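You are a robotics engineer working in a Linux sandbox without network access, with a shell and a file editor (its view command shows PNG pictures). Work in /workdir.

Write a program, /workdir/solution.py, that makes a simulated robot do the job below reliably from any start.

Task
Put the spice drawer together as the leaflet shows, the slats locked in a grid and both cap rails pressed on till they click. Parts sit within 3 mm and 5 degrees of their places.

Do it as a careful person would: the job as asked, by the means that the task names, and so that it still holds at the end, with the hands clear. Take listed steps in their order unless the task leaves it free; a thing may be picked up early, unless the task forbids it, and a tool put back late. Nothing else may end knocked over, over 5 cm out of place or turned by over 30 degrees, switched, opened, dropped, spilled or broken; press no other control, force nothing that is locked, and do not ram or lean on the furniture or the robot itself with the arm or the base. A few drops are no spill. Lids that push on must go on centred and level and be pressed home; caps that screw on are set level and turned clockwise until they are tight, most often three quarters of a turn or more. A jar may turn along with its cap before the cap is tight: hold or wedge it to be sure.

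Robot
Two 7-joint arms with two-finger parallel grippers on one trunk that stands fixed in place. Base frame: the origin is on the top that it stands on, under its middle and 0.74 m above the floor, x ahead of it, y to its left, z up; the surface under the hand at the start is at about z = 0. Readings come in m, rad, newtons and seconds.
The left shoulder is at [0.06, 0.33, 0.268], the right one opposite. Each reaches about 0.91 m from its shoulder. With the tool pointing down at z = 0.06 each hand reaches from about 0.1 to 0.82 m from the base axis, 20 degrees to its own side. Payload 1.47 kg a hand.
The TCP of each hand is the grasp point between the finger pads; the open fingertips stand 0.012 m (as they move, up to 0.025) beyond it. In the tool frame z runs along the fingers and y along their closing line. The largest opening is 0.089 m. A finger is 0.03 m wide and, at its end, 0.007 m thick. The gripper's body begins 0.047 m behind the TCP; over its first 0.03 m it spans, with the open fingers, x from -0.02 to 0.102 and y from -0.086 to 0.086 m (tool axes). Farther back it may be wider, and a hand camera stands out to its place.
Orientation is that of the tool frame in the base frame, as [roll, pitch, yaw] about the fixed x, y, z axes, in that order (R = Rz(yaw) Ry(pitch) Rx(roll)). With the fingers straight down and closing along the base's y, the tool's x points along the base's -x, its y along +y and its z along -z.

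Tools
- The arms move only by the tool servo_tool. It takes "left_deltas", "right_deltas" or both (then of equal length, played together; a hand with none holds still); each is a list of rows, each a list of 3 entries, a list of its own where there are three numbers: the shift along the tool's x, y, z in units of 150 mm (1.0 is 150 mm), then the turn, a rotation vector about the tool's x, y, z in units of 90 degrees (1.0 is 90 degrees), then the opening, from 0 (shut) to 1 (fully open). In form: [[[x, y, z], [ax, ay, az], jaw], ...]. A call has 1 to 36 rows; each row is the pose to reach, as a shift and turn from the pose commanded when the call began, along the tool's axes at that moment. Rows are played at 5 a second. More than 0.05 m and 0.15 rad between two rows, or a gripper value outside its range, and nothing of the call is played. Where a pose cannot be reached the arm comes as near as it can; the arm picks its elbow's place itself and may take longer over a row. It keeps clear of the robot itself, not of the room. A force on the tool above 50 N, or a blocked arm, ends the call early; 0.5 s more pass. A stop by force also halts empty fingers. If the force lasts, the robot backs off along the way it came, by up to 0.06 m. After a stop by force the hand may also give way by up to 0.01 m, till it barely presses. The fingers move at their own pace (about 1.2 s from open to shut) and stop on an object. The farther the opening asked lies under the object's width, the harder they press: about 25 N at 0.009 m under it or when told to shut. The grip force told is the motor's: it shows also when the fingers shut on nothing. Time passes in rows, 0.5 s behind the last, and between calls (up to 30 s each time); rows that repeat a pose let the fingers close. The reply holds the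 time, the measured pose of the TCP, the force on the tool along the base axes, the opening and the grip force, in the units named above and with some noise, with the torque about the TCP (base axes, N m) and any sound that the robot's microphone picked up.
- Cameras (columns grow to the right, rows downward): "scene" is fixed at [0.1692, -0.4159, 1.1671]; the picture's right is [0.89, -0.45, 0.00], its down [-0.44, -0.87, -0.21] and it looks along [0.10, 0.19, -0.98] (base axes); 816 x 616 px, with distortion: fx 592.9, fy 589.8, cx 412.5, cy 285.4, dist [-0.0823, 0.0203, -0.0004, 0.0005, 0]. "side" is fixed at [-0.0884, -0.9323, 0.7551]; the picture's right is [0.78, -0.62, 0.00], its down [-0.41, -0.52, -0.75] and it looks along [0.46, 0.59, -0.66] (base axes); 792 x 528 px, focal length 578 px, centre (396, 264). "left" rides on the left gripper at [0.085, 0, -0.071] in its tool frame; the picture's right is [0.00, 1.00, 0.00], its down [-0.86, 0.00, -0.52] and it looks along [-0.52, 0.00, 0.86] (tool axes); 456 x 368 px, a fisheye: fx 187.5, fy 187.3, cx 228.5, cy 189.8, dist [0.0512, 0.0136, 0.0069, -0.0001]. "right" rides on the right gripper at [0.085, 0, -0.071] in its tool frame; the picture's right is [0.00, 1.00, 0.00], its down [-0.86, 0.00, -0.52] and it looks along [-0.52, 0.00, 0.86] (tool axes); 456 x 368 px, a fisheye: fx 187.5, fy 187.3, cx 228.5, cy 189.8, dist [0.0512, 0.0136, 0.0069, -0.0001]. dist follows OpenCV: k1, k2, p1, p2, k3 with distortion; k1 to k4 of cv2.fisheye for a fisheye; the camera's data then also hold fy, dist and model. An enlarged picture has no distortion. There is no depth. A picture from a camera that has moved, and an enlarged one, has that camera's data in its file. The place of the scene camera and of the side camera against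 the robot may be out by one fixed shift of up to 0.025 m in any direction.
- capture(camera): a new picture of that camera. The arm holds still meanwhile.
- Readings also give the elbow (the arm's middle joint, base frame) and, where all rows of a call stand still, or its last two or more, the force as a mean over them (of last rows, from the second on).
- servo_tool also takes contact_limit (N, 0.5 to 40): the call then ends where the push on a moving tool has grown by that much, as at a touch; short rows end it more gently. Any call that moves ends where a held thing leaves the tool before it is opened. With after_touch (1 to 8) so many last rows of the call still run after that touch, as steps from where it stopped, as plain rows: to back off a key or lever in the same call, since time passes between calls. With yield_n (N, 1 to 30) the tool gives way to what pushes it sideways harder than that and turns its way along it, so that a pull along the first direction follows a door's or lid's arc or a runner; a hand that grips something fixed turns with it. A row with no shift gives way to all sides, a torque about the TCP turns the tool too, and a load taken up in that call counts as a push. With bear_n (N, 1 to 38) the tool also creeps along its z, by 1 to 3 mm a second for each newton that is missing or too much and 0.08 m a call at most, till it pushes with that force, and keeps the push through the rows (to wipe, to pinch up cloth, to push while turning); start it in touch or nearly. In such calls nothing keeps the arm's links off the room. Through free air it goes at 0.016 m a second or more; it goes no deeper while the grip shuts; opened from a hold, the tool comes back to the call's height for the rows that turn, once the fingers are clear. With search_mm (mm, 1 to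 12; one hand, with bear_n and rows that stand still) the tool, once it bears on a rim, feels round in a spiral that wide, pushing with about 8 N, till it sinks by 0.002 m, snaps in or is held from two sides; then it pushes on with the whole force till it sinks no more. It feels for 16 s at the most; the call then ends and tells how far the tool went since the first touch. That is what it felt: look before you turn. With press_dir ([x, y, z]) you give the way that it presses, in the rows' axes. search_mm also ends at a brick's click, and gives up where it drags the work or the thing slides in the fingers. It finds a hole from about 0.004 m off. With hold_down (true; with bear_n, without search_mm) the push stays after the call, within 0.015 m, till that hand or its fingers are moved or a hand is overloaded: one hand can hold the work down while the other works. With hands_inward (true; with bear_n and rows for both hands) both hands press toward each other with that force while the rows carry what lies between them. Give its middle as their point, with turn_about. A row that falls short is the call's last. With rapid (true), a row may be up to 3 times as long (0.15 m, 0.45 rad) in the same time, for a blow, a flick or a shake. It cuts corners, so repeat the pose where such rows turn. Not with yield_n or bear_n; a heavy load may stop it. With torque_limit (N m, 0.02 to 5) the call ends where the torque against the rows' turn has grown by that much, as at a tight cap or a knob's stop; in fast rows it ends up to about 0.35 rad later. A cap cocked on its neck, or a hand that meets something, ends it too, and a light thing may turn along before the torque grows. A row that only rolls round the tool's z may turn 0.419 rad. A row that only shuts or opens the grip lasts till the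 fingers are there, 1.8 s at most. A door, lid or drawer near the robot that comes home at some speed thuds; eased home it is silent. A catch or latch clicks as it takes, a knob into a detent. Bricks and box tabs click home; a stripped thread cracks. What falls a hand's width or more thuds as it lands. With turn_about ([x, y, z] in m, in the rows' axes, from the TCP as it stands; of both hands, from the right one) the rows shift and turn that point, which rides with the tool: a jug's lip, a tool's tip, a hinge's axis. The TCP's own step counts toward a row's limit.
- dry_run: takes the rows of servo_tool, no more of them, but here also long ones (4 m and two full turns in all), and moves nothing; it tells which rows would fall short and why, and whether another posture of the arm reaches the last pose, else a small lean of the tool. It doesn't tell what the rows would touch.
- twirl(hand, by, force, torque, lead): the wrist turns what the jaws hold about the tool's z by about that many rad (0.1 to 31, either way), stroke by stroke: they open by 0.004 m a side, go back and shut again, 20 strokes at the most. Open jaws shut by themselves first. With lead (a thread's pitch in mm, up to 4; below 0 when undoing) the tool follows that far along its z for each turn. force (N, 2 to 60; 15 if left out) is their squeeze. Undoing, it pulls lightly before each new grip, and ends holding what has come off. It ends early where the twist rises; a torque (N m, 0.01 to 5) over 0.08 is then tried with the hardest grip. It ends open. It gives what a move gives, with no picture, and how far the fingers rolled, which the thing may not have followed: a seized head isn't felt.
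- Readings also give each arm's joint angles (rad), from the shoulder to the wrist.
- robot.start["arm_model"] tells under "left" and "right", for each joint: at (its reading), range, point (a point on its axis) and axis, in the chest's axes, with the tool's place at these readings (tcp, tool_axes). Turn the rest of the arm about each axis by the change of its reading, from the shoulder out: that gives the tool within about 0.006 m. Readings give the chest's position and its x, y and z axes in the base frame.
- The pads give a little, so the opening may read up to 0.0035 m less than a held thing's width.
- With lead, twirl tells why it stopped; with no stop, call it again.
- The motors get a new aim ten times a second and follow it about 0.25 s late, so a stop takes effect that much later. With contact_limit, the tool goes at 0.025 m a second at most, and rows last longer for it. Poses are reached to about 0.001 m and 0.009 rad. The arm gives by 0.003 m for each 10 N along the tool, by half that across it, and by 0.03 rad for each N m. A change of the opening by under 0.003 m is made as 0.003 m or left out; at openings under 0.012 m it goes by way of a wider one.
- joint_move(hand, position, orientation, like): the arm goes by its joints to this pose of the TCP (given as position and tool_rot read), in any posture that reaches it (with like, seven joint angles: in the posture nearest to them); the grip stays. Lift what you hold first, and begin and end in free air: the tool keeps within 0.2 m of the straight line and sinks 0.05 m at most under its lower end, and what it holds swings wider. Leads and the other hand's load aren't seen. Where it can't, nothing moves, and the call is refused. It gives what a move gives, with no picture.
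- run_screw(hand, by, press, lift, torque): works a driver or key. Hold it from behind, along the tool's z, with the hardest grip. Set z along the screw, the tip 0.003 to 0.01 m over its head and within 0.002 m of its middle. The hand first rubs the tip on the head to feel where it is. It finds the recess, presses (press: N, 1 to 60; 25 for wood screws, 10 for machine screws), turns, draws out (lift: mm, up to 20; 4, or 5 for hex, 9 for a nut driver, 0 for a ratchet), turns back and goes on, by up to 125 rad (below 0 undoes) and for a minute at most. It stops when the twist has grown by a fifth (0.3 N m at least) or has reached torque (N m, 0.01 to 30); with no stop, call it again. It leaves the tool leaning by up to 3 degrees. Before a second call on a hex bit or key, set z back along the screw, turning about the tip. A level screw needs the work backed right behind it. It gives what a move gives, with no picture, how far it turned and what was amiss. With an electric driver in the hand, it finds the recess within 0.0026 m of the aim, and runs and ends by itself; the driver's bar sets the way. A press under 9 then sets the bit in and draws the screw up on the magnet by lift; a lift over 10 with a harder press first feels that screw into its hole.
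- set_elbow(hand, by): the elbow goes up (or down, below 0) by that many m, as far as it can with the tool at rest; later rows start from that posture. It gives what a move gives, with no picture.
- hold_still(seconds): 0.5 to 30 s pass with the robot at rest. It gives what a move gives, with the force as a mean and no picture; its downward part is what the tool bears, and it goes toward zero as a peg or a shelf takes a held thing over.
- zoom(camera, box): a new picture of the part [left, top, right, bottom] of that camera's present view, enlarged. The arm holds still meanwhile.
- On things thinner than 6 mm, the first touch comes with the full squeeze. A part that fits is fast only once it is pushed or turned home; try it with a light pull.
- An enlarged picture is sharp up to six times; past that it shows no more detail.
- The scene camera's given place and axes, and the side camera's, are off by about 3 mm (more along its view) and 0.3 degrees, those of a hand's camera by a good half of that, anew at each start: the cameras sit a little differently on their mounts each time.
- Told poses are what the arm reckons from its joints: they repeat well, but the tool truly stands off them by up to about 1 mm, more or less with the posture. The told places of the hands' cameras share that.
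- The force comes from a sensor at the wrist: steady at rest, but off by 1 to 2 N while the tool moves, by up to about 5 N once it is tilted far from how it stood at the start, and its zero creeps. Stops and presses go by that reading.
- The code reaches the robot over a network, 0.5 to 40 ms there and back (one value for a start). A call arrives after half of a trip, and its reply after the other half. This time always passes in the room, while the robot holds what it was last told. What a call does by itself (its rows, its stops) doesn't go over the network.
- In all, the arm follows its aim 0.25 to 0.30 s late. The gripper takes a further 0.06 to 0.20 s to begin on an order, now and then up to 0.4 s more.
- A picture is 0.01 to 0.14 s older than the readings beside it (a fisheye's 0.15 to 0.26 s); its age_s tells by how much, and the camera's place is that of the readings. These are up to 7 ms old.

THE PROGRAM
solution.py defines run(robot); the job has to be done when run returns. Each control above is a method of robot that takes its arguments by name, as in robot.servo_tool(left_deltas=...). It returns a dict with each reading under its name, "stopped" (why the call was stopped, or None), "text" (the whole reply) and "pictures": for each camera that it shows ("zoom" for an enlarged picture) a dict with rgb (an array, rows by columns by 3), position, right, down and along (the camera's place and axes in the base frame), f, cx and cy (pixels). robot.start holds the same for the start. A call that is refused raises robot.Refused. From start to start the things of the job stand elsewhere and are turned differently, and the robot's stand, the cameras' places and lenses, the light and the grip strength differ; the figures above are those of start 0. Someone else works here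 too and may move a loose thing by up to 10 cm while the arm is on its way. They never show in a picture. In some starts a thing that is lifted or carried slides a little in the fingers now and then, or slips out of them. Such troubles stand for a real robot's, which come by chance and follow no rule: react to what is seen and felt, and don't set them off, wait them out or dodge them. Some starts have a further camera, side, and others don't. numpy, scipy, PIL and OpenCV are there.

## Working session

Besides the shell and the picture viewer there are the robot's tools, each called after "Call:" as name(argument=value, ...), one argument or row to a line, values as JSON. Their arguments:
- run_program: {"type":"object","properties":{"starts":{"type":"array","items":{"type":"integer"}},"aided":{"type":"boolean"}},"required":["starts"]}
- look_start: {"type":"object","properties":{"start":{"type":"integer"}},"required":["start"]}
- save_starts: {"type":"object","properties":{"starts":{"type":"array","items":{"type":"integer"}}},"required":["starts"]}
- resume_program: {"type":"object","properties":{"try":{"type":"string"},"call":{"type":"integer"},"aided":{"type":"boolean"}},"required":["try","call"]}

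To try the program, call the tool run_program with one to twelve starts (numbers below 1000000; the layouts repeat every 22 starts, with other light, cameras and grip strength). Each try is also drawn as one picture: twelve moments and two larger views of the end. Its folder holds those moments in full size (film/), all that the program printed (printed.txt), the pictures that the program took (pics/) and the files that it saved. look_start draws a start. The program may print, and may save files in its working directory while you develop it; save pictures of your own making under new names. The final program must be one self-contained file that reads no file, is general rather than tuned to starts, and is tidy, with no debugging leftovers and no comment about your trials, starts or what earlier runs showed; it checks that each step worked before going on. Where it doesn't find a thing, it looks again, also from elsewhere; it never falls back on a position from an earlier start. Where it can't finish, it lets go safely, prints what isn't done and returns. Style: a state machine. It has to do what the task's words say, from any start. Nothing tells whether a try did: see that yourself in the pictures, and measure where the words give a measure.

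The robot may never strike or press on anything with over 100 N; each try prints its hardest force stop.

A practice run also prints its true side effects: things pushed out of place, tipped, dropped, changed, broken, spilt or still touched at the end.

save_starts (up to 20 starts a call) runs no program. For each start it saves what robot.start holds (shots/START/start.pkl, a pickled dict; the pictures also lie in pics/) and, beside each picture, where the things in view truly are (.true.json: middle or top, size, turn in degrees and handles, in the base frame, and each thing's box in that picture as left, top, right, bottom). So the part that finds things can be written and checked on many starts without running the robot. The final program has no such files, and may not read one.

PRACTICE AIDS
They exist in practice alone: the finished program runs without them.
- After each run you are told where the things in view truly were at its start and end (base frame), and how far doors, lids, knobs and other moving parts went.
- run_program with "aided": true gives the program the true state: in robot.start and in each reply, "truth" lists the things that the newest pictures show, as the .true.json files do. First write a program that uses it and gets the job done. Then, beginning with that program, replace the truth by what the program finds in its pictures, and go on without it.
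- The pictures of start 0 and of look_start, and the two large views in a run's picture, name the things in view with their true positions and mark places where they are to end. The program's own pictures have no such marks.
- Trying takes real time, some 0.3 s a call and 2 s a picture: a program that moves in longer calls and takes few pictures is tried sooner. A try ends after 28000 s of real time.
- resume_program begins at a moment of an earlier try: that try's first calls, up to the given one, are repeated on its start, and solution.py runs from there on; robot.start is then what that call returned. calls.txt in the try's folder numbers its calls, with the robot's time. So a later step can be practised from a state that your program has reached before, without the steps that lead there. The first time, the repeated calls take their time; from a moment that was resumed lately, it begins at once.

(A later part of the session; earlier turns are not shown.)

```bash
cd /workdir && cat src/c_vision.py src/d_search.py
```

```text
# ---------------------------------------------------------------- pictures and edge fitting

EDGE_CONTRAST = 0.02
DARK = 30
BENEFIT = 0.04


def spread_of(shift_mm, turn):
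    return np.concatenate([np.broadcast_to(shift_mm, 3) * MM, np.broadcast_to(turn, 3)])


class View:
    """An enlarged picture of a hand's camera; it follows that camera's calibration."""

    def __init__(self, picture, arm):
        self.arm = arm
        self.told = np.eye(4)
        self.told[:3] = np.column_stack([picture[k] for k in ("right", "down", "along", "position")])
        self.told[:3, :3] = Rotation.from_matrix(self.told[:3, :3]).as_matrix()
        self.focal, self.centre = float(picture["f"]), np.array([picture["cx"], picture["cy"]]) - 0.5
        self.image = picture["rgb"].astype(np.float32)
        self.size = np.array(self.image.shape[1::-1])
        self.gripper = arm.pose, np.concatenate([finger_boxes(arm.width), PALM])

    @property
    def pose(self):
        return self.told @ self.arm.mount

    def project(self, points):
        """Pixels and depths of points of the base frame."""
        pose = self.pose
        local = (points - pose[:3, 3]) @ pose[:3, :3]
        depth = np.maximum(local[..., 2], 1e-3)
        return self.centre + self.focal * local[..., :2] / depth[..., None], depth

    def rays(self, pixels):
        """The rays through pixels, of depth one."""
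        flat = (pixels - self.centre) / self.focal
        return np.concatenate([flat, np.ones_like(flat[..., :1])], axis=-1) @ self.pose[:3, :3].T

    def inside(self, pixels, margin=4):
        return ((pixels > margin) & (pixels < self.size - 1 - margin)).all(axis=-1)

    def visible(self, thing, others):
        """Indices of the thing's edge points that this view shows."""
        shape, eye = thing.shape, self.pose[:3, 3]
        points = apply(thing.pose, shape.points + 0.25 * MM * shape.outward)
        rays = points - eye
        sideways = np.abs((unit(rays) * (shape.tangents @ thing.pose[:3, :3].T)).sum(axis=1)) < 0.95
        chosen = np.nonzero(self.inside(self.project(points)[0]) & sideways)[0]
        chosen = chosen[Solid(thing.placed).first_hit(eye, rays[chosen])[0] > 1]
        hit = solid_of(others, self.gripper).first_hit(eye, rays[chosen])[0]
        return chosen[hit > 1 - 2 * MM / np.linalg.norm(rays[chosen], axis=1)]

    @cached_property
    def segments(self):
        """The picture's straight edges, as pairs of pixels."""
        grey = np.clip(112 * np.log(1 + self.image / DARK).mean(axis=2), 0, 255).astype(np.uint8)
        found = cv2.createLineSegmentDetector(cv2.LSD_REFINE_STD, 0.8, 0.6, 1.0).detect(grey)[0]
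        found = np.zeros((0, 2, 2)) if found is None else found.reshape(-1, 2, 2).astype(float)
        return found[np.linalg.norm(found[:, 1] - found[:, 0], axis=1) > 7]

    def edges_near(self, pixels, along, stretch, reach, count=4):
        """Offsets (px, along the normal) and strengths (0 to 1) of the edges near each pixel."""
        normal = along[:, ::-1] * (-1, 1)
        steps = np.arange(-reach - 3, reach + 4)
        sweep = np.linspace(-0.5, 0.5, 7)[:, None] * (stretch[:, None] * along)[:, None]
        grid = pixels[:, None, None] + steps[:, None, None] * normal[:, None, None] + sweep[:, None]
        grid = grid.reshape(len(pixels), -1, 2).astype(np.float32)
        strip = cv2.remap(self.image, grid, None, cv2.INTER_LINEAR, borderMode=cv2.BORDER_REPLICATE)
        strip = strip.reshape(len(pixels), len(steps), -1, 3).mean(axis=2)
        slope = (2 * (strip[:, 3:-1] - strip[:, 1:-3]) + strip[:, 4:] - strip[:, :-4]) / 8
        slope = np.sqrt((slope ** 2).mean(axis=2))
        before, here, after = slope[:, :-2], slope[:, 1:-1], slope[:, 2:]
        peak = (here >= before) & (here > after)
        offset = steps[3:-3] + 0.5 * (before - after) / np.minimum(before - 2 * here + after, -1e-9)
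        faint = EDGE_CONTRAST * (strip[:, 3:-3].mean(axis=2) + DARK)
        strength = np.where(peak, here ** 2 / (here ** 2 + faint ** 2), 0)
        best = np.argsort(-strength * (1 - 0.3 * np.abs(steps[3:-3]) / reach), axis=1)[:, :count]
        return (np.take_along_axis(np.where(peak, offset, 0), best, 1),
                np.take_along_axis(strength, best, 1))


class Match:
    """A thing's visible edge points, each with the edges that the views show near it.

    Offsets are in metres at the point's depth. A step is a shift and a turn of the thing in its
    own axes, about the pivot; slopes tells how a step moves each point across its edge.
    """

    def __init__(self, thing, views, others, spread, pivot):
        shape, turn = thing.shape, thing.pose[:3, :3]
        rows = [(np.zeros((0, 6)), np.zeros((0, 4)), np.zeros((0, 4)), np.zeros(0),
                 np.zeros(0, int), np.zeros(0, int))]
        for number, view in enumerate(views):
            index = view.visible(thing, others)
            if len(index) == 0:
                continue
            points = apply(thing.pose, shape.points[index])
            pixels, depth = view.project(points)
            ahead = view.project(points + 3 * MM * shape.tangents[index] @ turn.T)[0] - pixels
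            along, pixel_size = unit(ahead), depth / view.focal
            normal = along[:, ::-1] * (-1, 1)
            lean = -((pixels - view.centre) * normal).sum(axis=1) / view.focal
            across = np.column_stack([normal, lean]) @ view.pose[:3, :3].T @ turn
            slopes = np.hstack([across, np.cross(shape.points[index] - pivot, across)])
            reach = (2.5 * np.linalg.norm(slopes * spread, axis=1) + MM) / pixel_size
            stretch = np.clip(np.linalg.norm(ahead, axis=1), 4, 14)
            offsets, strengths = view.edges_near(pixels, along, stretch,
                                                 int(np.clip(reach.max(), 4, 90)))
            rows.append((slopes, offsets * pixel_size[:, None], strengths,
                         np.hypot(0.3 * MM, 0.6 * pixel_size), index, np.full(len(index), number)))
        (self.slopes, self.offsets, self.strengths, self.blur, self.index,
         self.view) = map(np.concatenate, zip(*rows))
        self.crosswise = shape.tangents[self.index, 0] == 0

    def agreement(self, step, slack):
        """How well each point meets each of its edges after a step."""
        miss = self.offsets - (self.slopes @ step)[:, None]
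        return self.strengths * np.exp(-0.5 * miss ** 2 / (self.blur ** 2 + slack ** 2)[:, None])

    def best_of(self, steps, slack, spread):
        """The step, of many, that a sample of the points agrees with best."""
        stride = 1 + len(self.blur) // 500
        moves = (steps @ self.slopes[::stride].T).astype(np.float32)
        blur = (2 * (self.blur[::stride] ** 2 + slack ** 2)).astype(np.float32)
        agreement = np.zeros_like(moves)
        for offsets, strengths in zip(*(a[::stride].T.astype(np.float32)
                                        for a in (self.offsets, self.strengths))):
            np.maximum(agreement, strengths / (1 + (offsets - moves) ** 2 / blur / 2) ** 2, out=agreement)
        return steps[np.argmax(stride * agreement.sum(axis=1) - 0.5 * ((steps / spread) ** 2).sum(axis=1))]

    def pull(self, step, slack):
        """Each point's wanted offset and its weight, for a least squares step."""
        agreement = self.agreement(step, slack)
        best = agreement.argmax(axis=1)[:, None]
        weight = np.take_along_axis(agreement, best, 1)[:, 0] / (self.blur ** 2 + slack ** 2)
        return np.take_along_axis(self.offsets, best, 1)[:, 0], weight


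class Fit:
    """The pose of a thing that agrees best with the views, within a spread about its pose.

    spread holds the doubt in the shift along and the turn about the thing's own axes. support
    is the share of its visible edges that the views show; doubt is what is left of the spread.
    """

    def __init__(self, thing, views, others, spread, slack=0.0, pivot=None):
        spread = np.asarray(spread, float)
        pivot = thing.shape.middle if pivot is None else pivot
        self.pose, self.support, self.end_support, self.seen = thing.pose, 0.0, 0.0, 0
        self.doubt, self.cov, taken = spread, np.diag(spread ** 2), np.zeros(6)
        for narrowing in (1.0, 0.3, 0.0):
            self.match = Match(Thing(thing.shape, self.pose), views, others, narrowing * spread, pivot)
            if len(self.match.blur) < 10:
                return
            step = self._search(spread, taken, slack) if narrowing == 1 else np.zeros(6)
            step = self._polish(step, spread, taken, slack)
            taken += step
            self.pose = self.pose @ pose_of(pivot + step[:3], step[3:]) @ pose_of(-pivot)
        agreement = self.match.agreement(step, slack).max(axis=1)
        ends = agreement[self.match.crosswise]
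        self.support, self.seen = agreement.mean(), len(agreement)
        self.end_support = ends.sum() / max(len(ends), 4)

    @property
    def good(self):
        return self.support > 0.42 and self.end_support > 0.3

    @property
    def sure(self):
        return self.support > 0.57 and self.end_support > 0.48

    @property
    def evidence(self):
        return self.seen * (self.support - 0.35)

    def _search(self, spread, taken, slack):
        """A step found by ever closer random trials and by scans along each axis."""
        match, random, step = self.match, np.random.default_rng(0), np.zeros(6)
        size = np.median(np.linalg.norm(match.slopes * spread, axis=1))
        for scale, count in ((1.2, 600), (0.4, 200), (0.15, 100)):
            trials = np.vstack([step, step + scale * spread * random.normal(size=(count, 6))])
            step = match.best_of(trials, np.hypot(slack, 0.15 * scale * size), spread)
        step = self._polish(step, spread, taken, np.hypot(slack, 0.1 * size))
        for axis in range(6):
            trials = np.tile(step, (62, 1))
            trials[1:, axis] = np.linspace(-2.5, 2.5, 61) * spread[axis]
            step = match.best_of(trials, np.hypot(slack, 0.04 * size), spread)
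        return step

    def _polish(self, step, spread, taken, slack):
        slopes = self.match.slopes
        for _ in range(6):
            wanted, weight = self.match.pull(step, slack)
            weighted = 0.2 * slopes.T * weight
            stiffness = weighted @ slopes + np.diag(spread ** -2.0)
            step = np.linalg.solve(stiffness, weighted @ wanted - taken / spread ** 2)
        self.cov = np.linalg.inv(stiffness)
        self.doubt = np.sqrt(np.diag(self.cov))
        return step



def calibrate(frame, views, others):
    """Finds how the cameras sit on the hands, and the frame's pose, from views all round it."""
    arms = list(dict.fromkeys(view.arm for view in views))
    pivot, wobble = frame.shape.middle, np.diag(spread_of(0.3, 0.001) ** 2)
    prior = np.concatenate([spread_of((5, 5, 0.3), (0.001, 0.001, 0.02))]
                           + [spread_of((1.5, 1.5, 3), 0.003)] * len(arms)) ** -2.0
    for spread in (spread_of(3, 0.006), spread_of(1, 0.003)):
        middle = frame.pose @ pose_of(pivot)
        stiffness = np.diag(prior)
        pull = -prior * np.concatenate([(0, 0, frame.pose[2, 3], 0, 0, 0)]
                                       + [step_between(np.eye(4), arm.mount) for arm in arms])
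        for view in views:
            fit = Fit(frame, [view], others, spread)
            lever, first = transport(inverse(middle) @ view.pose), 6 + 6 * arms.index(view.arm)
            slopes = np.eye(6, len(prior))
            slopes[:, first:first + 6] = -lever
            weighted = slopes.T @ np.linalg.inv(fit.cov + lever @ wobble @ lever.T)
            stiffness += weighted @ slopes
            pull += weighted @ step_between(middle, fit.pose @ pose_of(pivot))
        steps = [pose_of(*step) for step in np.linalg.solve(stiffness, pull).reshape(-1, 2, 3)]
        frame.pose = levelled(middle @ steps[0] @ pose_of(-pivot))
        for arm, step in zip(arms, steps[1:]):
            arm.mount = arm.mount @ step


# ---------------------------------------------------------------- finding things

TURN_BINS = 16
CHANCE = 0.15
SHARP = 1.5
CREASE, SUNK = 0.4, 10.0
CELL = 0.003
IN_SIGHT = 0.2


def in_sight(points, views):
    """Which of the points lie well under one of the cameras."""
    eyes = np.array([view.pose[:2, 3] for view in views])
    return np.linalg.norm(points[..., None, :2] - eyes, axis=-1).min(axis=-1) < IN_SIGHT


class Sketch:
    """The straight edges of a view that neither the known things nor their print account for."""

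    def __init__(self, view, known):
        self.view, self.pose = view, view.pose.astype(np.float32)
        starts, ways = view.segments[:, 0], view.segments[:, 1] - view.segments[:, 0]
        probes = starts[:, None] + np.linspace(0.15, 0.85, 4)[:, None] * ways[:, None]
        aside = 2.5 * unit(ways)[:, None, ::-1] * (-1, 1)
        rays = view.rays(np.array([probes - aside, probes, probes + aside])).reshape(-1, 3)
        printed = [thing for thing in known if thing.shape is LEAFLET]
        solid = Solid(view.gripper, *[thing.placed for thing in printed + known])
        faces = solid.first_hit(view.pose[:3, 3], rays)[1].reshape(3, len(starts), 4)
        busy = 3 * (len(view.gripper[1]) + len(printed) * len(LEAFLET.boxes))
        taken = (faces != faces[1]).any(axis=0) | ((faces[1] >= 0) & (faces[1] < busy))
        self.free = taken.mean(axis=1) < 0.7
        self.remoteness = np.ones((TURN_BINS, *view.image.shape[:2]), np.uint8)
        turns = np.floor(np.arctan2(ways[:, 1], ways[:, 0]) * TURN_BINS / PI - 0.5).astype(int)
        for number, layer in enumerate(self.remoteness):
            chosen = view.segments[self.free & ((number - turns) % TURN_BINS < 2)]
            cv2.polylines(layer, list(np.round(16 * chosen).astype(np.int32)), False, 0, shift=4)
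            layer[:] = np.minimum(4 * cv2.distanceTransform(layer, cv2.DIST_L2, 3), 255)

    def evidence(self, points, tangents, blur):
        """How much this sketch speaks for (above 0) or against an edge within blur px of each point."""
        view, turn = self.view, self.pose[:3, :3]
        local = turn.T @ (points - self.pose[:3, 3]).reshape(-1, 3).T
        u, v = local[:2] / np.maximum(local[2], 1e-3)
        column, row = (view.focal * w + float(c + 0.5) for w, c in zip((u, v), view.centre))
        inside = np.nonzero((column > 2) & (column < view.size[0] - 2)
                            & (row > 2) & (row < view.size[1] - 2))[0]
        way = turn.T @ np.broadcast_to(tangents, points.shape).reshape(-1, 3)[inside].T
        angle = np.arctan2(way[1] - v[inside] * way[2], way[0] - u[inside] * way[2])
        worth = np.exp(-0.5 * (np.arange(256) / 4 / blur) ** 2) - CHANCE
        result = np.zeros(len(u), np.float32)
        result[inside] = worth[self.remoteness[np.floor(angle * TURN_BINS / PI).astype(int) % TURN_BINS,
                                               row[inside].astype(int), column[inside].astype(int)]]
        return result.reshape(points.shape[:-1])


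def lines_in_space(sketches, sloping):
    """The edges that several sketches agree on, best first: (ends, sketch's and segment's number).

    An edge counts for more where the sketches show that it goes on beyond its ends.
    """
    rises = np.arange(-0.45, 0.46, 0.025) if sloping else np.zeros(1)
    height, rise = (grid.ravel() for grid in np.meshgrid(np.arange(0, 0.125, 0.003), rises))
    shares, found = np.linspace(-0.875, 1.875, 12, dtype=np.float32)[:, None], []
    for number, sketch in enumerate(sketches):
        eye, rays = sketch.pose[:3, 3], sketch.view.rays(sketch.view.segments)
        rays = rays / np.maximum(-rays[..., 2:], 1e-3)
        flat = eye + rays * (eye[2] - 0.04)
        lengths = np.linalg.norm(flat[:, 1] - flat[:, 0], axis=1)
        chosen = np.nonzero(sketch.free & (lengths > (0.04 if sloping else 0.025))
                            & in_sight(flat.mean(axis=1), [other.view for other in sketches]))[0]
        for batch in np.array_split(chosen, 1 + len(chosen) * len(height) // 5000):
            levels = height[:, None] + rise[:, None] * lengths[batch, None, None] * (-0.5, 0.5)
            ends = (eye + rays[batch, None] * (eye[2] - levels[..., None])).astype(np.float32)
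            ways = ends[:, :, 1:] - ends[:, :, :1]
            points = ends[:, :, :1] + shares * ways
            scores = sum(other.evidence(points, ways, SHARP) for other in sketches if other is not sketch)
            before, scores, beyond = np.moveaxis(scores.reshape(*levels.shape[:2], 3, 4).mean(axis=3), 2, 0)
            scores += np.clip(before, 0, scores) + np.clip(beyond, 0, scores)
            scores *= levels.min(axis=2) > -0.003
            for k, score, level, end in zip(batch, scores, levels, ends):
                for _ in range(2):
                    best = np.argmax(score)
                    if score[best] > 0.8:
                        found.append((score[best] * lengths[k], end[best].astype(float), number, k))
                    score[np.abs(level.mean(axis=1) - level[best].mean()) < 0.012] = 0
    return [entry[1:] for entry in sorted(found, key=lambda entry: -entry[0])]


def distinct(lines):
    """The lines without those that lie along an earlier one."""
    kept = np.zeros((0, 2, 3))
    for ends in lines:
        offsets = ends - kept.mean(axis=1)[:, None]
        aside = np.linalg.norm(np.cross(offsets, unit(kept[:, 1:] - kept[:, :1])), axis=2)
        if not ((aside.max(axis=1) < 0.002) & (np.linalg.norm(offsets.mean(axis=1), axis=1) < 0.08)).any():
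            kept = np.concatenate([kept, ends[None]])
    return kept


def slid(poses, span, step):
    """The poses, each slid lengthwise in steps up to a span either way."""
    slides = np.linspace(-span, span, 2 + int(2 * span / step))[:, None, None, None]
    return (poses + slides * poses[:, :, :1] * (0, 0, 0, 1)).reshape(-1, 4, 4)


def look_alikes(shape, pose):
    """The other poses in which a part has the same outline."""
    middle = pose_of(shape.core.mean(axis=0))
    return [pose @ middle @ pose_of(turn=(roll, 0, 0)) @ pose_of(turn=(0, 0, flip)) @ inverse(middle)
            for roll in np.arange(0, 2 * PI, PI / 2 if shape is RAIL else PI)
            for flip in (0, PI)[:1 + shape.sided]][1:]


def squared(shape, pose):
    """The pose, rolled about the middle of its uppermost side till it lies squarely."""
    top = pose_of(shape.core.mean(axis=0) + np.round(pose[2, :3]) * np.ptp(shape.core, axis=0) / 2)
    return pose @ top @ pose_of(turn=(-cant(pose), 0, 0)) @ inverse(top)


class Finder:
    """Looks in some views for things beside those that are known.

    They are taken to stand upright, unless they may have fallen from a pose before; that pose
    then decides between look-alikes where the views cannot.
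    """

    def __init__(self, views, known, before=None):
        self.views, self.known, self.before, self.fallen = views, [], before, before is not None
        eyes = np.array([view.pose[:2, 3] for view in views])
        self.origin, self.relief = eyes.min(axis=0) - 2 * IN_SIGHT, 0
        self.grid = [np.arange(*ends, CELL) for ends in zip(self.origin, eyes.max(axis=0) + 2 * IN_SIGHT)]
        self.take_in(known)
        self.lines = lines_in_space(self.sketches, self.fallen)

    def take_in(self, things):
        """Counts things as known: maps their heights and sketches what is left unexplained."""
        self.known += things
        self.sketches = [Sketch(view, self.known) for view in self.views]
        solid, eye, (xs, ys) = solid_of(things), np.array([0, 0, 100.0]), self.grid
        shares = [solid.first_hit(eye, np.column_stack([x + 0 * ys, ys, 0 * ys]) - eye)[0] for x in xs]
        self.relief = np.maximum(eye[2] * (1 - np.array(shares)), self.relief)

    def rough_scores(self, shape, count, poses, blur):
        """For each pose, how well the sketches bear out so many of the shape's edge points, less
        a penalty for those that would lie in something known."""
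        if len(poses) > 4000:
            return np.concatenate([self.rough_scores(shape, count, half, blur)
                                   for half in np.array_split(poses, 2)])
        index = np.random.default_rng(0).permutation(len(shape.points))[:count]
        own, tangents, outward, poses = (array.astype(np.float32) for array in (
            shape.points[index], shape.tangents[index], shape.outward[index], poses))
        turns = poses[:, :3, :3].transpose(0, 2, 1)
        inner = np.clip(own, shape.core[0] + CELL, shape.core[1] - CELL) @ turns + poses[:, None, :3, 3]
        cells = np.clip((inner[..., :2] - self.origin) / CELL + 0.5, 0, np.array(self.relief.shape) - 1)
        sunk = inner[..., 2] < self.relief[tuple(np.moveaxis(cells.astype(int), 2, 0))] - CELL
        scores = -SUNK * sunk.sum(axis=1)
        points, tangents = own @ turns + poses[:, None, :3, 3], tangents @ turns
        for sketch in self.sketches:
            near = np.nonzero(sketch.view.inside(sketch.view.project(poses[:, :3, 3])[0], -100))[0]
            eyes = np.einsum("nij,nj->ni", turns[near], sketch.pose[:3, 3] - poses[near, :3, 3])
            fronts = sum((eyes[:, None, k] - own[:, k]) * outward[:, k] > 0 for k in range(3))
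            facing = np.where(shape.convex[index], fronts == 1, 0) + CREASE * (fronts == 2)
            scores[near] += (sketch.evidence(points[near], tangents[near], blur) * facing).sum(axis=1)
        return scores

    def ranked(self, shape, poses, blur, count):
        """So many of the poses with the best rough score, without those much like a better one."""
        poses = poses[np.argsort(-self.rough_scores(shape, 40, poses, blur))[:2000]]
        kept, marks = [], np.zeros((0, 2, 3))
        for pose in poses[np.argsort(-self.rough_scores(shape, 200, poses, blur))]:
            mark = apply(pose, shape.core)
            apart = np.linalg.norm(marks - mark, axis=2).max(axis=1)
            if len(kept) < count and (apart > 2 * blur * MM).all() and (apart < 0.06).sum() < count / 4:
                kept, marks = kept + [pose], np.concatenate([marks, mark[None]])
        return np.array(kept).reshape(-1, 4, 4)

    def climbed(self, shape, poses, blur):
        """The poses after a random climb in their rough score."""
        random, middle = np.random.default_rng(0), pose_of(shape.core.mean(axis=0))
        stride = blur * spread_of((1, 0.4, 0.4), (0.012, 0.004, 0.004))
        for _ in range(5):
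            steps = random.normal(size=(24, 6)) * stride * (np.arange(24) > 0)[:, None]
            trials = poses[:, None] @ [middle @ pose_of(step[:3], step[3:]) @ inverse(middle) for step in steps]
            scores = self.rough_scores(shape, 100, trials.reshape(-1, 4, 4), blur)
            poses = trials[np.arange(len(poses)), scores.reshape(-1, 24).argmax(axis=1)]
        return poses

    def candidates(self, shape):
        """Poses, the likeliest first, at which a long edge of the shape's core lies on a line."""
        rolls = np.arange(0, 2 * PI, PI / 18) if self.fallen else [shape.roll]
        edges = np.array([pose_of(turn=(0, 0, flip)) @ pose_of(turn=(roll, 0, 0)) @ pose_of((0, -y, -z))
                          for flip in (0, PI)[:1 + shape.sided] for roll in rolls
                          for y in shape.core[:, 1] for z in shape.core[:, 2]])
        section, found = np.unique(shape.corners[:, 1:], axis=0), np.zeros((0, 4, 4))
        for start, end in distinct([ends for ends, number, k in self.lines if self.sketches[number].free[k]][:600]):
            way, spare = unit(end - start), np.ptp(shape.core[:, 0]) + 0.01 - np.linalg.norm(end - start)
            poses = (pose_of((start + end) / 2, (0, 0, np.arctan2(way[1], way[0])))
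                     @ pose_of(turn=(0, -np.arcsin(way[2]), 0)) @ edges)
            feet = (poses[:, 2, 1:3] @ section.T).min(axis=1) + poses[:, 2, 3]
            if spare > 0 and len(found) < 150000:
                poses = poses[(feet > -0.006) & (self.fallen | (feet < 0.012))]
                found = np.concatenate([found, slid(poses, spare / 2, 0.01 if self.fallen else 0.004)])
        found = found[in_sight(found[:, :3, 3], self.views)]
        for blur, count in ((5, 60), (3, 30), (SHARP, 20)) if self.fallen else ():
            found = self.climbed(shape, self.ranked(shape, found, blur, count), blur)
        return self.ranked(shape, found, SHARP, 12)

    def merit(self, shape, fit):
        """How much speaks for a fit; nothing, if the thing would float or stick in another."""
        solid, table = Solid((fit.pose, shape.boxes)), (raised(TABLE.pose, -0.003), TABLE.boxes)
        firm = [thing for thing in self.known if thing.shape not in RACKS.values()]
        gap = solid.gap(solid_of([*self.known, TABLE]))
        if (not fit.good or fit.seen < 60 or gap > (0.005 if shape in (RAIL, BATTEN) else 0.012)
                or solid.gap(solid_of(firm, table)) < -0.004):
            return 0
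        turned = angle_between(self.before, fit.pose) if self.fallen else 0
        return fit.seen * fit.support ** 4 * np.exp(-0.5 * (gap / 0.006) ** 2 - 0.03 * turned)

    def best_fit(self, shape, poses):
        """The fit with most merit that starts from one of the poses, or None."""
        fits, spread = [], spread_of(2.5, (0.05, 0.02, 0.01) if self.fallen else (0.015, 0.01, 0.01))
        for pose in poses:
            fit = Fit(Thing(shape, pose), self.views, self.known, spread)
            if fit.support > 0.33 and not fit.sure:
                pose, = self.ranked(shape, slid(fit.pose[None], shape.high[0], 0.003), SHARP, 1)
                fit = max(fit, Fit(Thing(shape, pose), self.views, self.known, spread), key=lambda f: f.evidence)
            rivals = [Fit(Thing(shape, pose), self.views, self.known, spread_of(1.5, (0.04, 0.006, 0.006)))
                      for pose in (look_alikes(shape, fit.pose) if fit.support > 0.33 and self.fallen else ())]
            fits += [fit for fit in [fit] + rivals if self.merit(shape, fit)]
            if any(fit.sure for fit in fits):
                break
        return max(fits, default=None, key=lambda fit: (1 + 0.2 * fit.sure) * self.merit(shape, fit))

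    def settled(self, shape, fit):
        """The pose of a fit, not in the table, and squared unless the views speak against that.

        They tell little about the lean of a part on edge, whose foot is in its own shadow.
        """
        if abs(cant(fit.pose)) < 0.3:
            square = Fit(Thing(shape, squared(shape, fit.pose)), self.views, self.known,
                         spread_of(1.5, (0.001, 0.006, 0.006)))
            if square.support > fit.support - BENEFIT * (1 + 2.5 * abs(fit.pose[2, 2])):
                fit = square
        return raised(fit.pose, max(0, -apply(fit.pose, shape.corners)[:, 2].min()))

    def find(self, shapes, sure=False, hints=()):
        """Those of the shapes that the views show, or surely show; hints are poses to try first."""
        found = []
        for shape in shapes:
            fit = self.best_fit(shape, [*hints, *self.candidates(shape)][:4 if sure else None])
            if fit and (fit.sure or not sure):
                found.append(Thing(shape, self.settled(shape, fit)))
                self.take_in(found[-1:])
        return found
```

```bash
cd /workdir && cat src/e_arm.py src/f_grasps.py
```

```text
# ---------------------------------------------------------------- the arms

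HAND_DOWN = np.diag([-1.0, 1.0, -1.0, 1.0])
WRIST_OFFSET = (0.076, 0.247)
NEAREST, FULL_STRETCH = 0.185, 0.638
CLEARANCE = 0.028
GIVE, TWIST_GIVE = 0.3 * MM, 0.03


class Dropped(Exception):
    """The held part has left the fingers."""


class Blocked(Exception):
    """A move through free air has ended before its goal."""


def hand_pose(position, yaw):
    """The tool pointing down; at yaw 0 its camera is on the side of the base's -x."""
    return pose_of(position, (0, 0, yaw)) @ HAND_DOWN


def backed(pose, length):
    """A tool's pose drawn back along its fingers."""
    return pose @ pose_of((0, 0, -length))


def line(start, goal, step):
    count = int(np.ceil(max(distance(start, goal) / step, angle_between(start, goal) / 0.13, 1)))
    return [blend(start, goal, (k + 1) / count) for k in range(count)]


class Arm:
    """One arm: its last readings, the pose it was last sent to (aim), its load and its camera."""

    def __init__(self, robot, name):
        self.robot, self.name = robot, name
        self.shoulder = np.array(robot.start["arm_model"][name]["point"][0][:2])
        self.height = robot.start["chest position"][2]
        self.side = np.sign(self.shoulder[1])
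        self.mount, self.held, self.hold, self.clicks = np.eye(4), None, None, 0
        self.read(robot.start)
        self.aim, self.opening = self.pose, FULL_OPENING

    @property
    def hand(self):
        return Obstacle(self.pose, hand_boxes(self.width))

    @property
    def foot(self):
        return Obstacle(pose_of((*self.shoulder, 0)), PILLAR)

    @property
    def upper_arm(self):
        return Obstacle(pose_of((*self.shoulder, 0), (0, 0, self.bearing(self.pose[:3, 3]))), UPPER_ARM)

    @property
    def home(self):
        return hand_pose((0.28, self.shoulder[1] + 0.23 * self.side, 0.33), PI)

    def read(self, reply):
        self.pose = pose_of(reply[self.name + "_position"])
        self.pose[:3, :3] = Rotation.from_euler("xyz", reply[self.name + "_tool_rot"]).as_matrix()
        self.width = reply[self.name + "_grip_width"]
        self.load = np.concatenate([reply[self.name + "_contact_force"], reply[self.name + "_torque"]])
        self.stopped = reply.get("stopped") or ""
        heard = " ".join(text for text in reply.get("text", "").splitlines() if text.startswith("heard"))
        self.clicks += ("snap" in heard) - ("pop" in heard)
        if self.held:
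            self.held.pose = self.pose @ self.hold
            if self.width < 3 * MM or "left the tool" in self.stopped:
                self.held, self.aim = None, self.pose if self.stopped else self.aim
                raise Dropped

    def rows(self, path):
        """A path as the robot's rows; their turns run on past half a revolution."""
        rows, last = [], np.zeros(3)
        for pose in path:
            shift, turn = step_between(self.aim, pose).reshape(2, 3)
            last = min((turn + 2 * PI * k * unit(turn) for k in (0, -1, 1)),
                       key=lambda vector: np.linalg.norm(vector - last))
            rows.append([(shift / 0.15).tolist(), (last / (PI / 2)).tolist(), float(self.opening / FULL_OPENING)])
        return {self.name + "_deltas": rows}

    def play(self, path, **options):
        """Goes through the poses of a path; tells whether the tool got to its end."""
        for first in range(0, len(path), 36):
            piece, start = path[first:first + 36], self.aim
            try:
                reply = self.robot.servo_tool(**self.rows(piece), **options)
            except self.robot.Refused:
                return False
            self.aim = piece[-1]
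            self.read(reply)
            if "on the row's line" in reply["text"]:
                self.aim = min(line(start, piece[-1], 0.2 * MM), key=lambda pose: distance(pose, self.pose))
                return False
            if (self.stopped or angle_between(self.pose, self.aim) > 0.06
                    or distance(self.pose, self.aim) > 0.008 + 0.0004 * np.linalg.norm(self.load[:3])):
                self.aim = self.pose
                return False
        return True

    def go(self, path):
        if not self.play([self.drawn_in(pose) for pose in path + path[-1:] * 2]):
            raise Blocked

    def glide(self, goal, step=0.025):
        self.go(line(self.aim, goal, step))

    def feel(self, goal, force):
        """Goes slowly towards a goal; tells whether it met something on the way."""
        return not self.play(line(self.aim, goal, 0.004) + [goal] * 2, contact_limit=force)

    def grip(self, opening):
        self.opening = opening
        self.play([self.aim])
        self.play([self.aim] * 3)

    def take(self, thing, hold):
        self.held, self.hold = thing, hold
        thing.pose = self.pose @ hold

    def let_go(self, opening):
        self.held = None
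        self.grip(opening)

    def eased(self, load):
        """The aim, shifted level and turned about the upright as far as a load bends the arm."""
        shift = GIVE * np.where(np.abs(load[:2]) > 1, np.clip(load[:2], -6, 6), 0)
        return self.shifted(shift, TWIST_GIVE * load[5] * (abs(load[5]) > 0.08))

    def steered(self, goal, points):
        """The aim, corrected so that points that ride with the tool come to stand over their goals."""
        miss = (apply(goal, points) - apply(self.pose, points)).mean(axis=0)
        return self.shifted(0.7 * miss[:2], 0.5 * (self.pose[:3, :3] @ turn_between(self.pose, goal))[2])

    def shifted(self, shift, twist):
        return pose_of(self.aim[:3, 3] + (*shift, 0), (0, 0, twist)) @ pose_of(-self.aim[:3, 3]) @ self.aim

    def bearing(self, position):
        offset = position[:2] - self.shoulder
        return np.arctan2(offset[1], offset[0])

    def split(self, pose):
        """A pose as the wrist's turn (0 to 2 pi, with its stops at both ends), yaw and lean."""
        _, _, z, w = Rotation.from_matrix((pose @ HAND_DOWN)[:3, :3]).as_quat()
        bearing = self.bearing(pose[:3, 3])
        wrist = (2 * np.arctan2(z, w) - bearing) % (2 * PI)
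        return wrist, bearing + wrist, turn_between(hand_pose((0, 0, 0), bearing + wrist), pose)

    def slack(self, pose):
        """How much farther the arm could stretch at a pose."""
        x, y, z = apply(inverse(pose), (*self.shoulder, self.height))
        return FULL_STRETCH - np.hypot(np.hypot(x, y) - WRIST_OFFSET[0], z + WRIST_OFFSET[1])

    def drawn_in(self, pose):
        """A pose, shifted towards the shoulder as far as the arm's length asks."""
        for _ in range(3):
            pose = pose_of((*unit(pose[:2, 3] - self.shoulder) * min(self.slack(pose), 0), 0)) @ pose
        return pose

    def may_reach(self, pose, wrist_margin=0.3):
        """Whether a pose is within the arm's and the wrist's range, and off the other shoulder."""
        tool, camera, wrist = apply(pose, [(0, 0, 0), (0.11, 0, -0.1), (0, 0, -0.2)])[:, :2]
        other = self.shoulder * (1, -1)
        return (np.linalg.norm(wrist - self.shoulder) > NEAREST and self.slack(pose) > 0.005
                and np.linalg.norm(tool - other) > 0.2 and np.linalg.norm(camera - other) > 0.148
                and abs(self.split(pose)[0] - PI) < PI - wrist_margin)

    def kept_in_reach(self, pose):
        """The nearest pose that is in reach, and well away from both shoulders."""
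        for shoulder in (self.shoulder, self.shoulder * (1, -1)):
            offset = pose[:2, 3] - shoulder
            pose = pose_of((*unit(offset) * max(NEAREST + 0.05 - np.linalg.norm(offset), 0), 0)) @ pose
        return self.drawn_in(pose)

    def sweep(self, start, goal, step=0.033):
        """A path that swings round the shoulder and turns the way the wrist allows."""
        first, last = (np.array([np.linalg.norm(pose[:2, 3] - self.shoulder), self.bearing(pose[:3, 3]),
                                 pose[2, 3], self.split(pose)[1], *self.split(pose)[2]])
                       for pose in (start, goal))
        change = last - first
        length = np.linalg.norm(change[:3] * (1, max(first[0], last[0]), 1))
        count = int(np.ceil(max(length / step, (abs(change[3]) + np.linalg.norm(change[4:])) / 0.13, 1)))
        return [hand_pose((*(self.shoulder + radius * np.array([np.cos(bearing), np.sin(bearing)])), z), yaw)
                @ pose_of(turn=lean)
                for radius, bearing, z, yaw, *lean in np.linspace(first, last, count + 1)[1:]]

    def gaps(self, path, solid):
        """How far, up to the clearance that is wanted, the hand and its load keep off a solid."""
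        load = [(np.eye(4), hand_boxes(max(self.opening, self.width)))]
        load += [(self.hold, self.held.shape.boxes)] if self.held else []
        return np.array([min(CLEARANCE, Solid(*[(pose @ at, boxes) for at, boxes in load]).gap(solid))
                         for pose in path])

    def can_reach(self, poses):
        """Whether the arm can go through these poses in turn, by a dry run."""
        path = [step for start, goal in zip([self.aim] + poses, poses)
                for step in self.sweep(start, goal)[::-6][::-1]]
        try:
            return "every row is in reach" in self.robot.dry_run(**self.rows(path[-36:]))["text"]
        except self.robot.Refused:
            return False

    def straighten(self):
        """Brings the elbow back over the line from the shoulder to the tool."""
        bearing, wrist = self.bearing(self.aim[:3, 3]), self.split(self.aim)[0]
        like = np.array([-self.side * bearing, -0.4, 0, 2.2, 0, 1.2, self.side * (wrist - PI)])
        try:
            self.read(self.robot.joint_move(
                hand=self.name, position=self.aim[:3, 3].tolist(), like=like.tolist(),
                orientation=Rotation.from_matrix(self.aim[:3, :3]).as_euler("xyz").tolist()))
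        except self.robot.Refused:
            return
        if self.stopped:
            self.aim = self.pose

    def look(self, points, margin=0.012):
        """An enlarged picture that holds the points, as far as the camera sees them."""
        local = apply(inverse(self.pose @ CAMERA), points)
        off_axis = np.arctan2(np.linalg.norm(local[:, :2], axis=1), local[:, 2])
        lens = self.robot.start["pictures"][self.name]
        radius = off_axis * np.polyval([*lens["dist"][::-1], 1], np.minimum(off_axis, 1.2) ** 2)
        pixels = (lens["cx"], lens["cy"]) + lens["f"] * radius[:, None] * unit(local[:, :2])
        size = np.array(lens["rgb"].shape[1::-1])
        pixels = np.clip(pixels, (0.14 * size[0], 0), (0.86 * size[0], 0.8 * size[1]))
        pad = lens["f"] * margin / np.linalg.norm(local, axis=1).min()
        low, high = pixels.min(axis=0) - pad, pixels.max(axis=0) + pad
        half = np.clip((high - low) / 2, 38, size / 2)
        middle = np.clip((low + high) / 2, half, size - half)
        window = np.concatenate([middle - half, middle + half]).astype(int)
        return View(self.robot.zoom(camera=self.name, box=window.tolist())["pictures"]["zoom"], self)


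# ---------------------------------------------------------------- grasps

class Grasp(NamedTuple):
    """The tool's pose in a part's axes. quarter counts right angles round the part's length from
    the grasp that comes from its top; along is the distance from its middle."""
    pose: np.ndarray
    width: float
    opening: float
    quarter: int
    along: float
    cost: float

    def clears(self, pose, solid):
        """Whether the hand keeps off a solid, open and shut, when the part is at this pose."""
        tool = pose @ self.pose
        return (Solid((backed(tool, 2 * MM), hand_boxes(self.opening))).gap(solid) > 2 * MM
                and Solid((tool, hand_boxes(self.width))).gap(solid) > 0.7 * MM)


@cache
def grasps_of(shape, quarter):
    """The grasps of a shape from one side, the best first."""
    turn, solid, grasps = pose_of(turn=(quarter * PI / 2, 0, 0)), Solid((np.eye(4), shape.boxes)), []
    for handle in shape.handles:
        low, high = np.sort(apply(inverse(turn), handle), axis=0)
        width, reach = high[1] - low[1], (high[0] - 4 * MM) * (high[0] > 0.02)
        bites = [bite * MM for bite in (26, 19, 14, 11.5, 8, 4.7) if bite * MM < high[2] - low[2] + 0.008]
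        for yaw, along, (shallow, bite) in itertools.product(
                (0, PI), np.arange(-(reach // 0.005), reach // 0.005 + 1) * 0.005, enumerate(bites[:5])):
            position = along, (low[1] + high[1]) / 2, high[2] - bite + tip_reach(width)
            pose = turn @ hand_pose(position, yaw)
            if Solid((pose, hand_boxes(width + 4 * MM))).gap(solid) < 1.5 * MM:
                continue
            off = abs(abs(along) - shape.aside) / 2 if quarter else abs(along * np.cos(yaw) + shape.lead)
            grasps += [Grasp(pose, width, min(width + spare * MM, FULL_OPENING), quarter, along,
                             off / 0.02 + 0.6 * shallow + 0.5 * narrow)
                       for narrow, spare in enumerate((24, 12, 6)) if width + 6 * MM < FULL_OPENING]
    return sorted(grasps, key=lambda grasp: grasp.cost)
```

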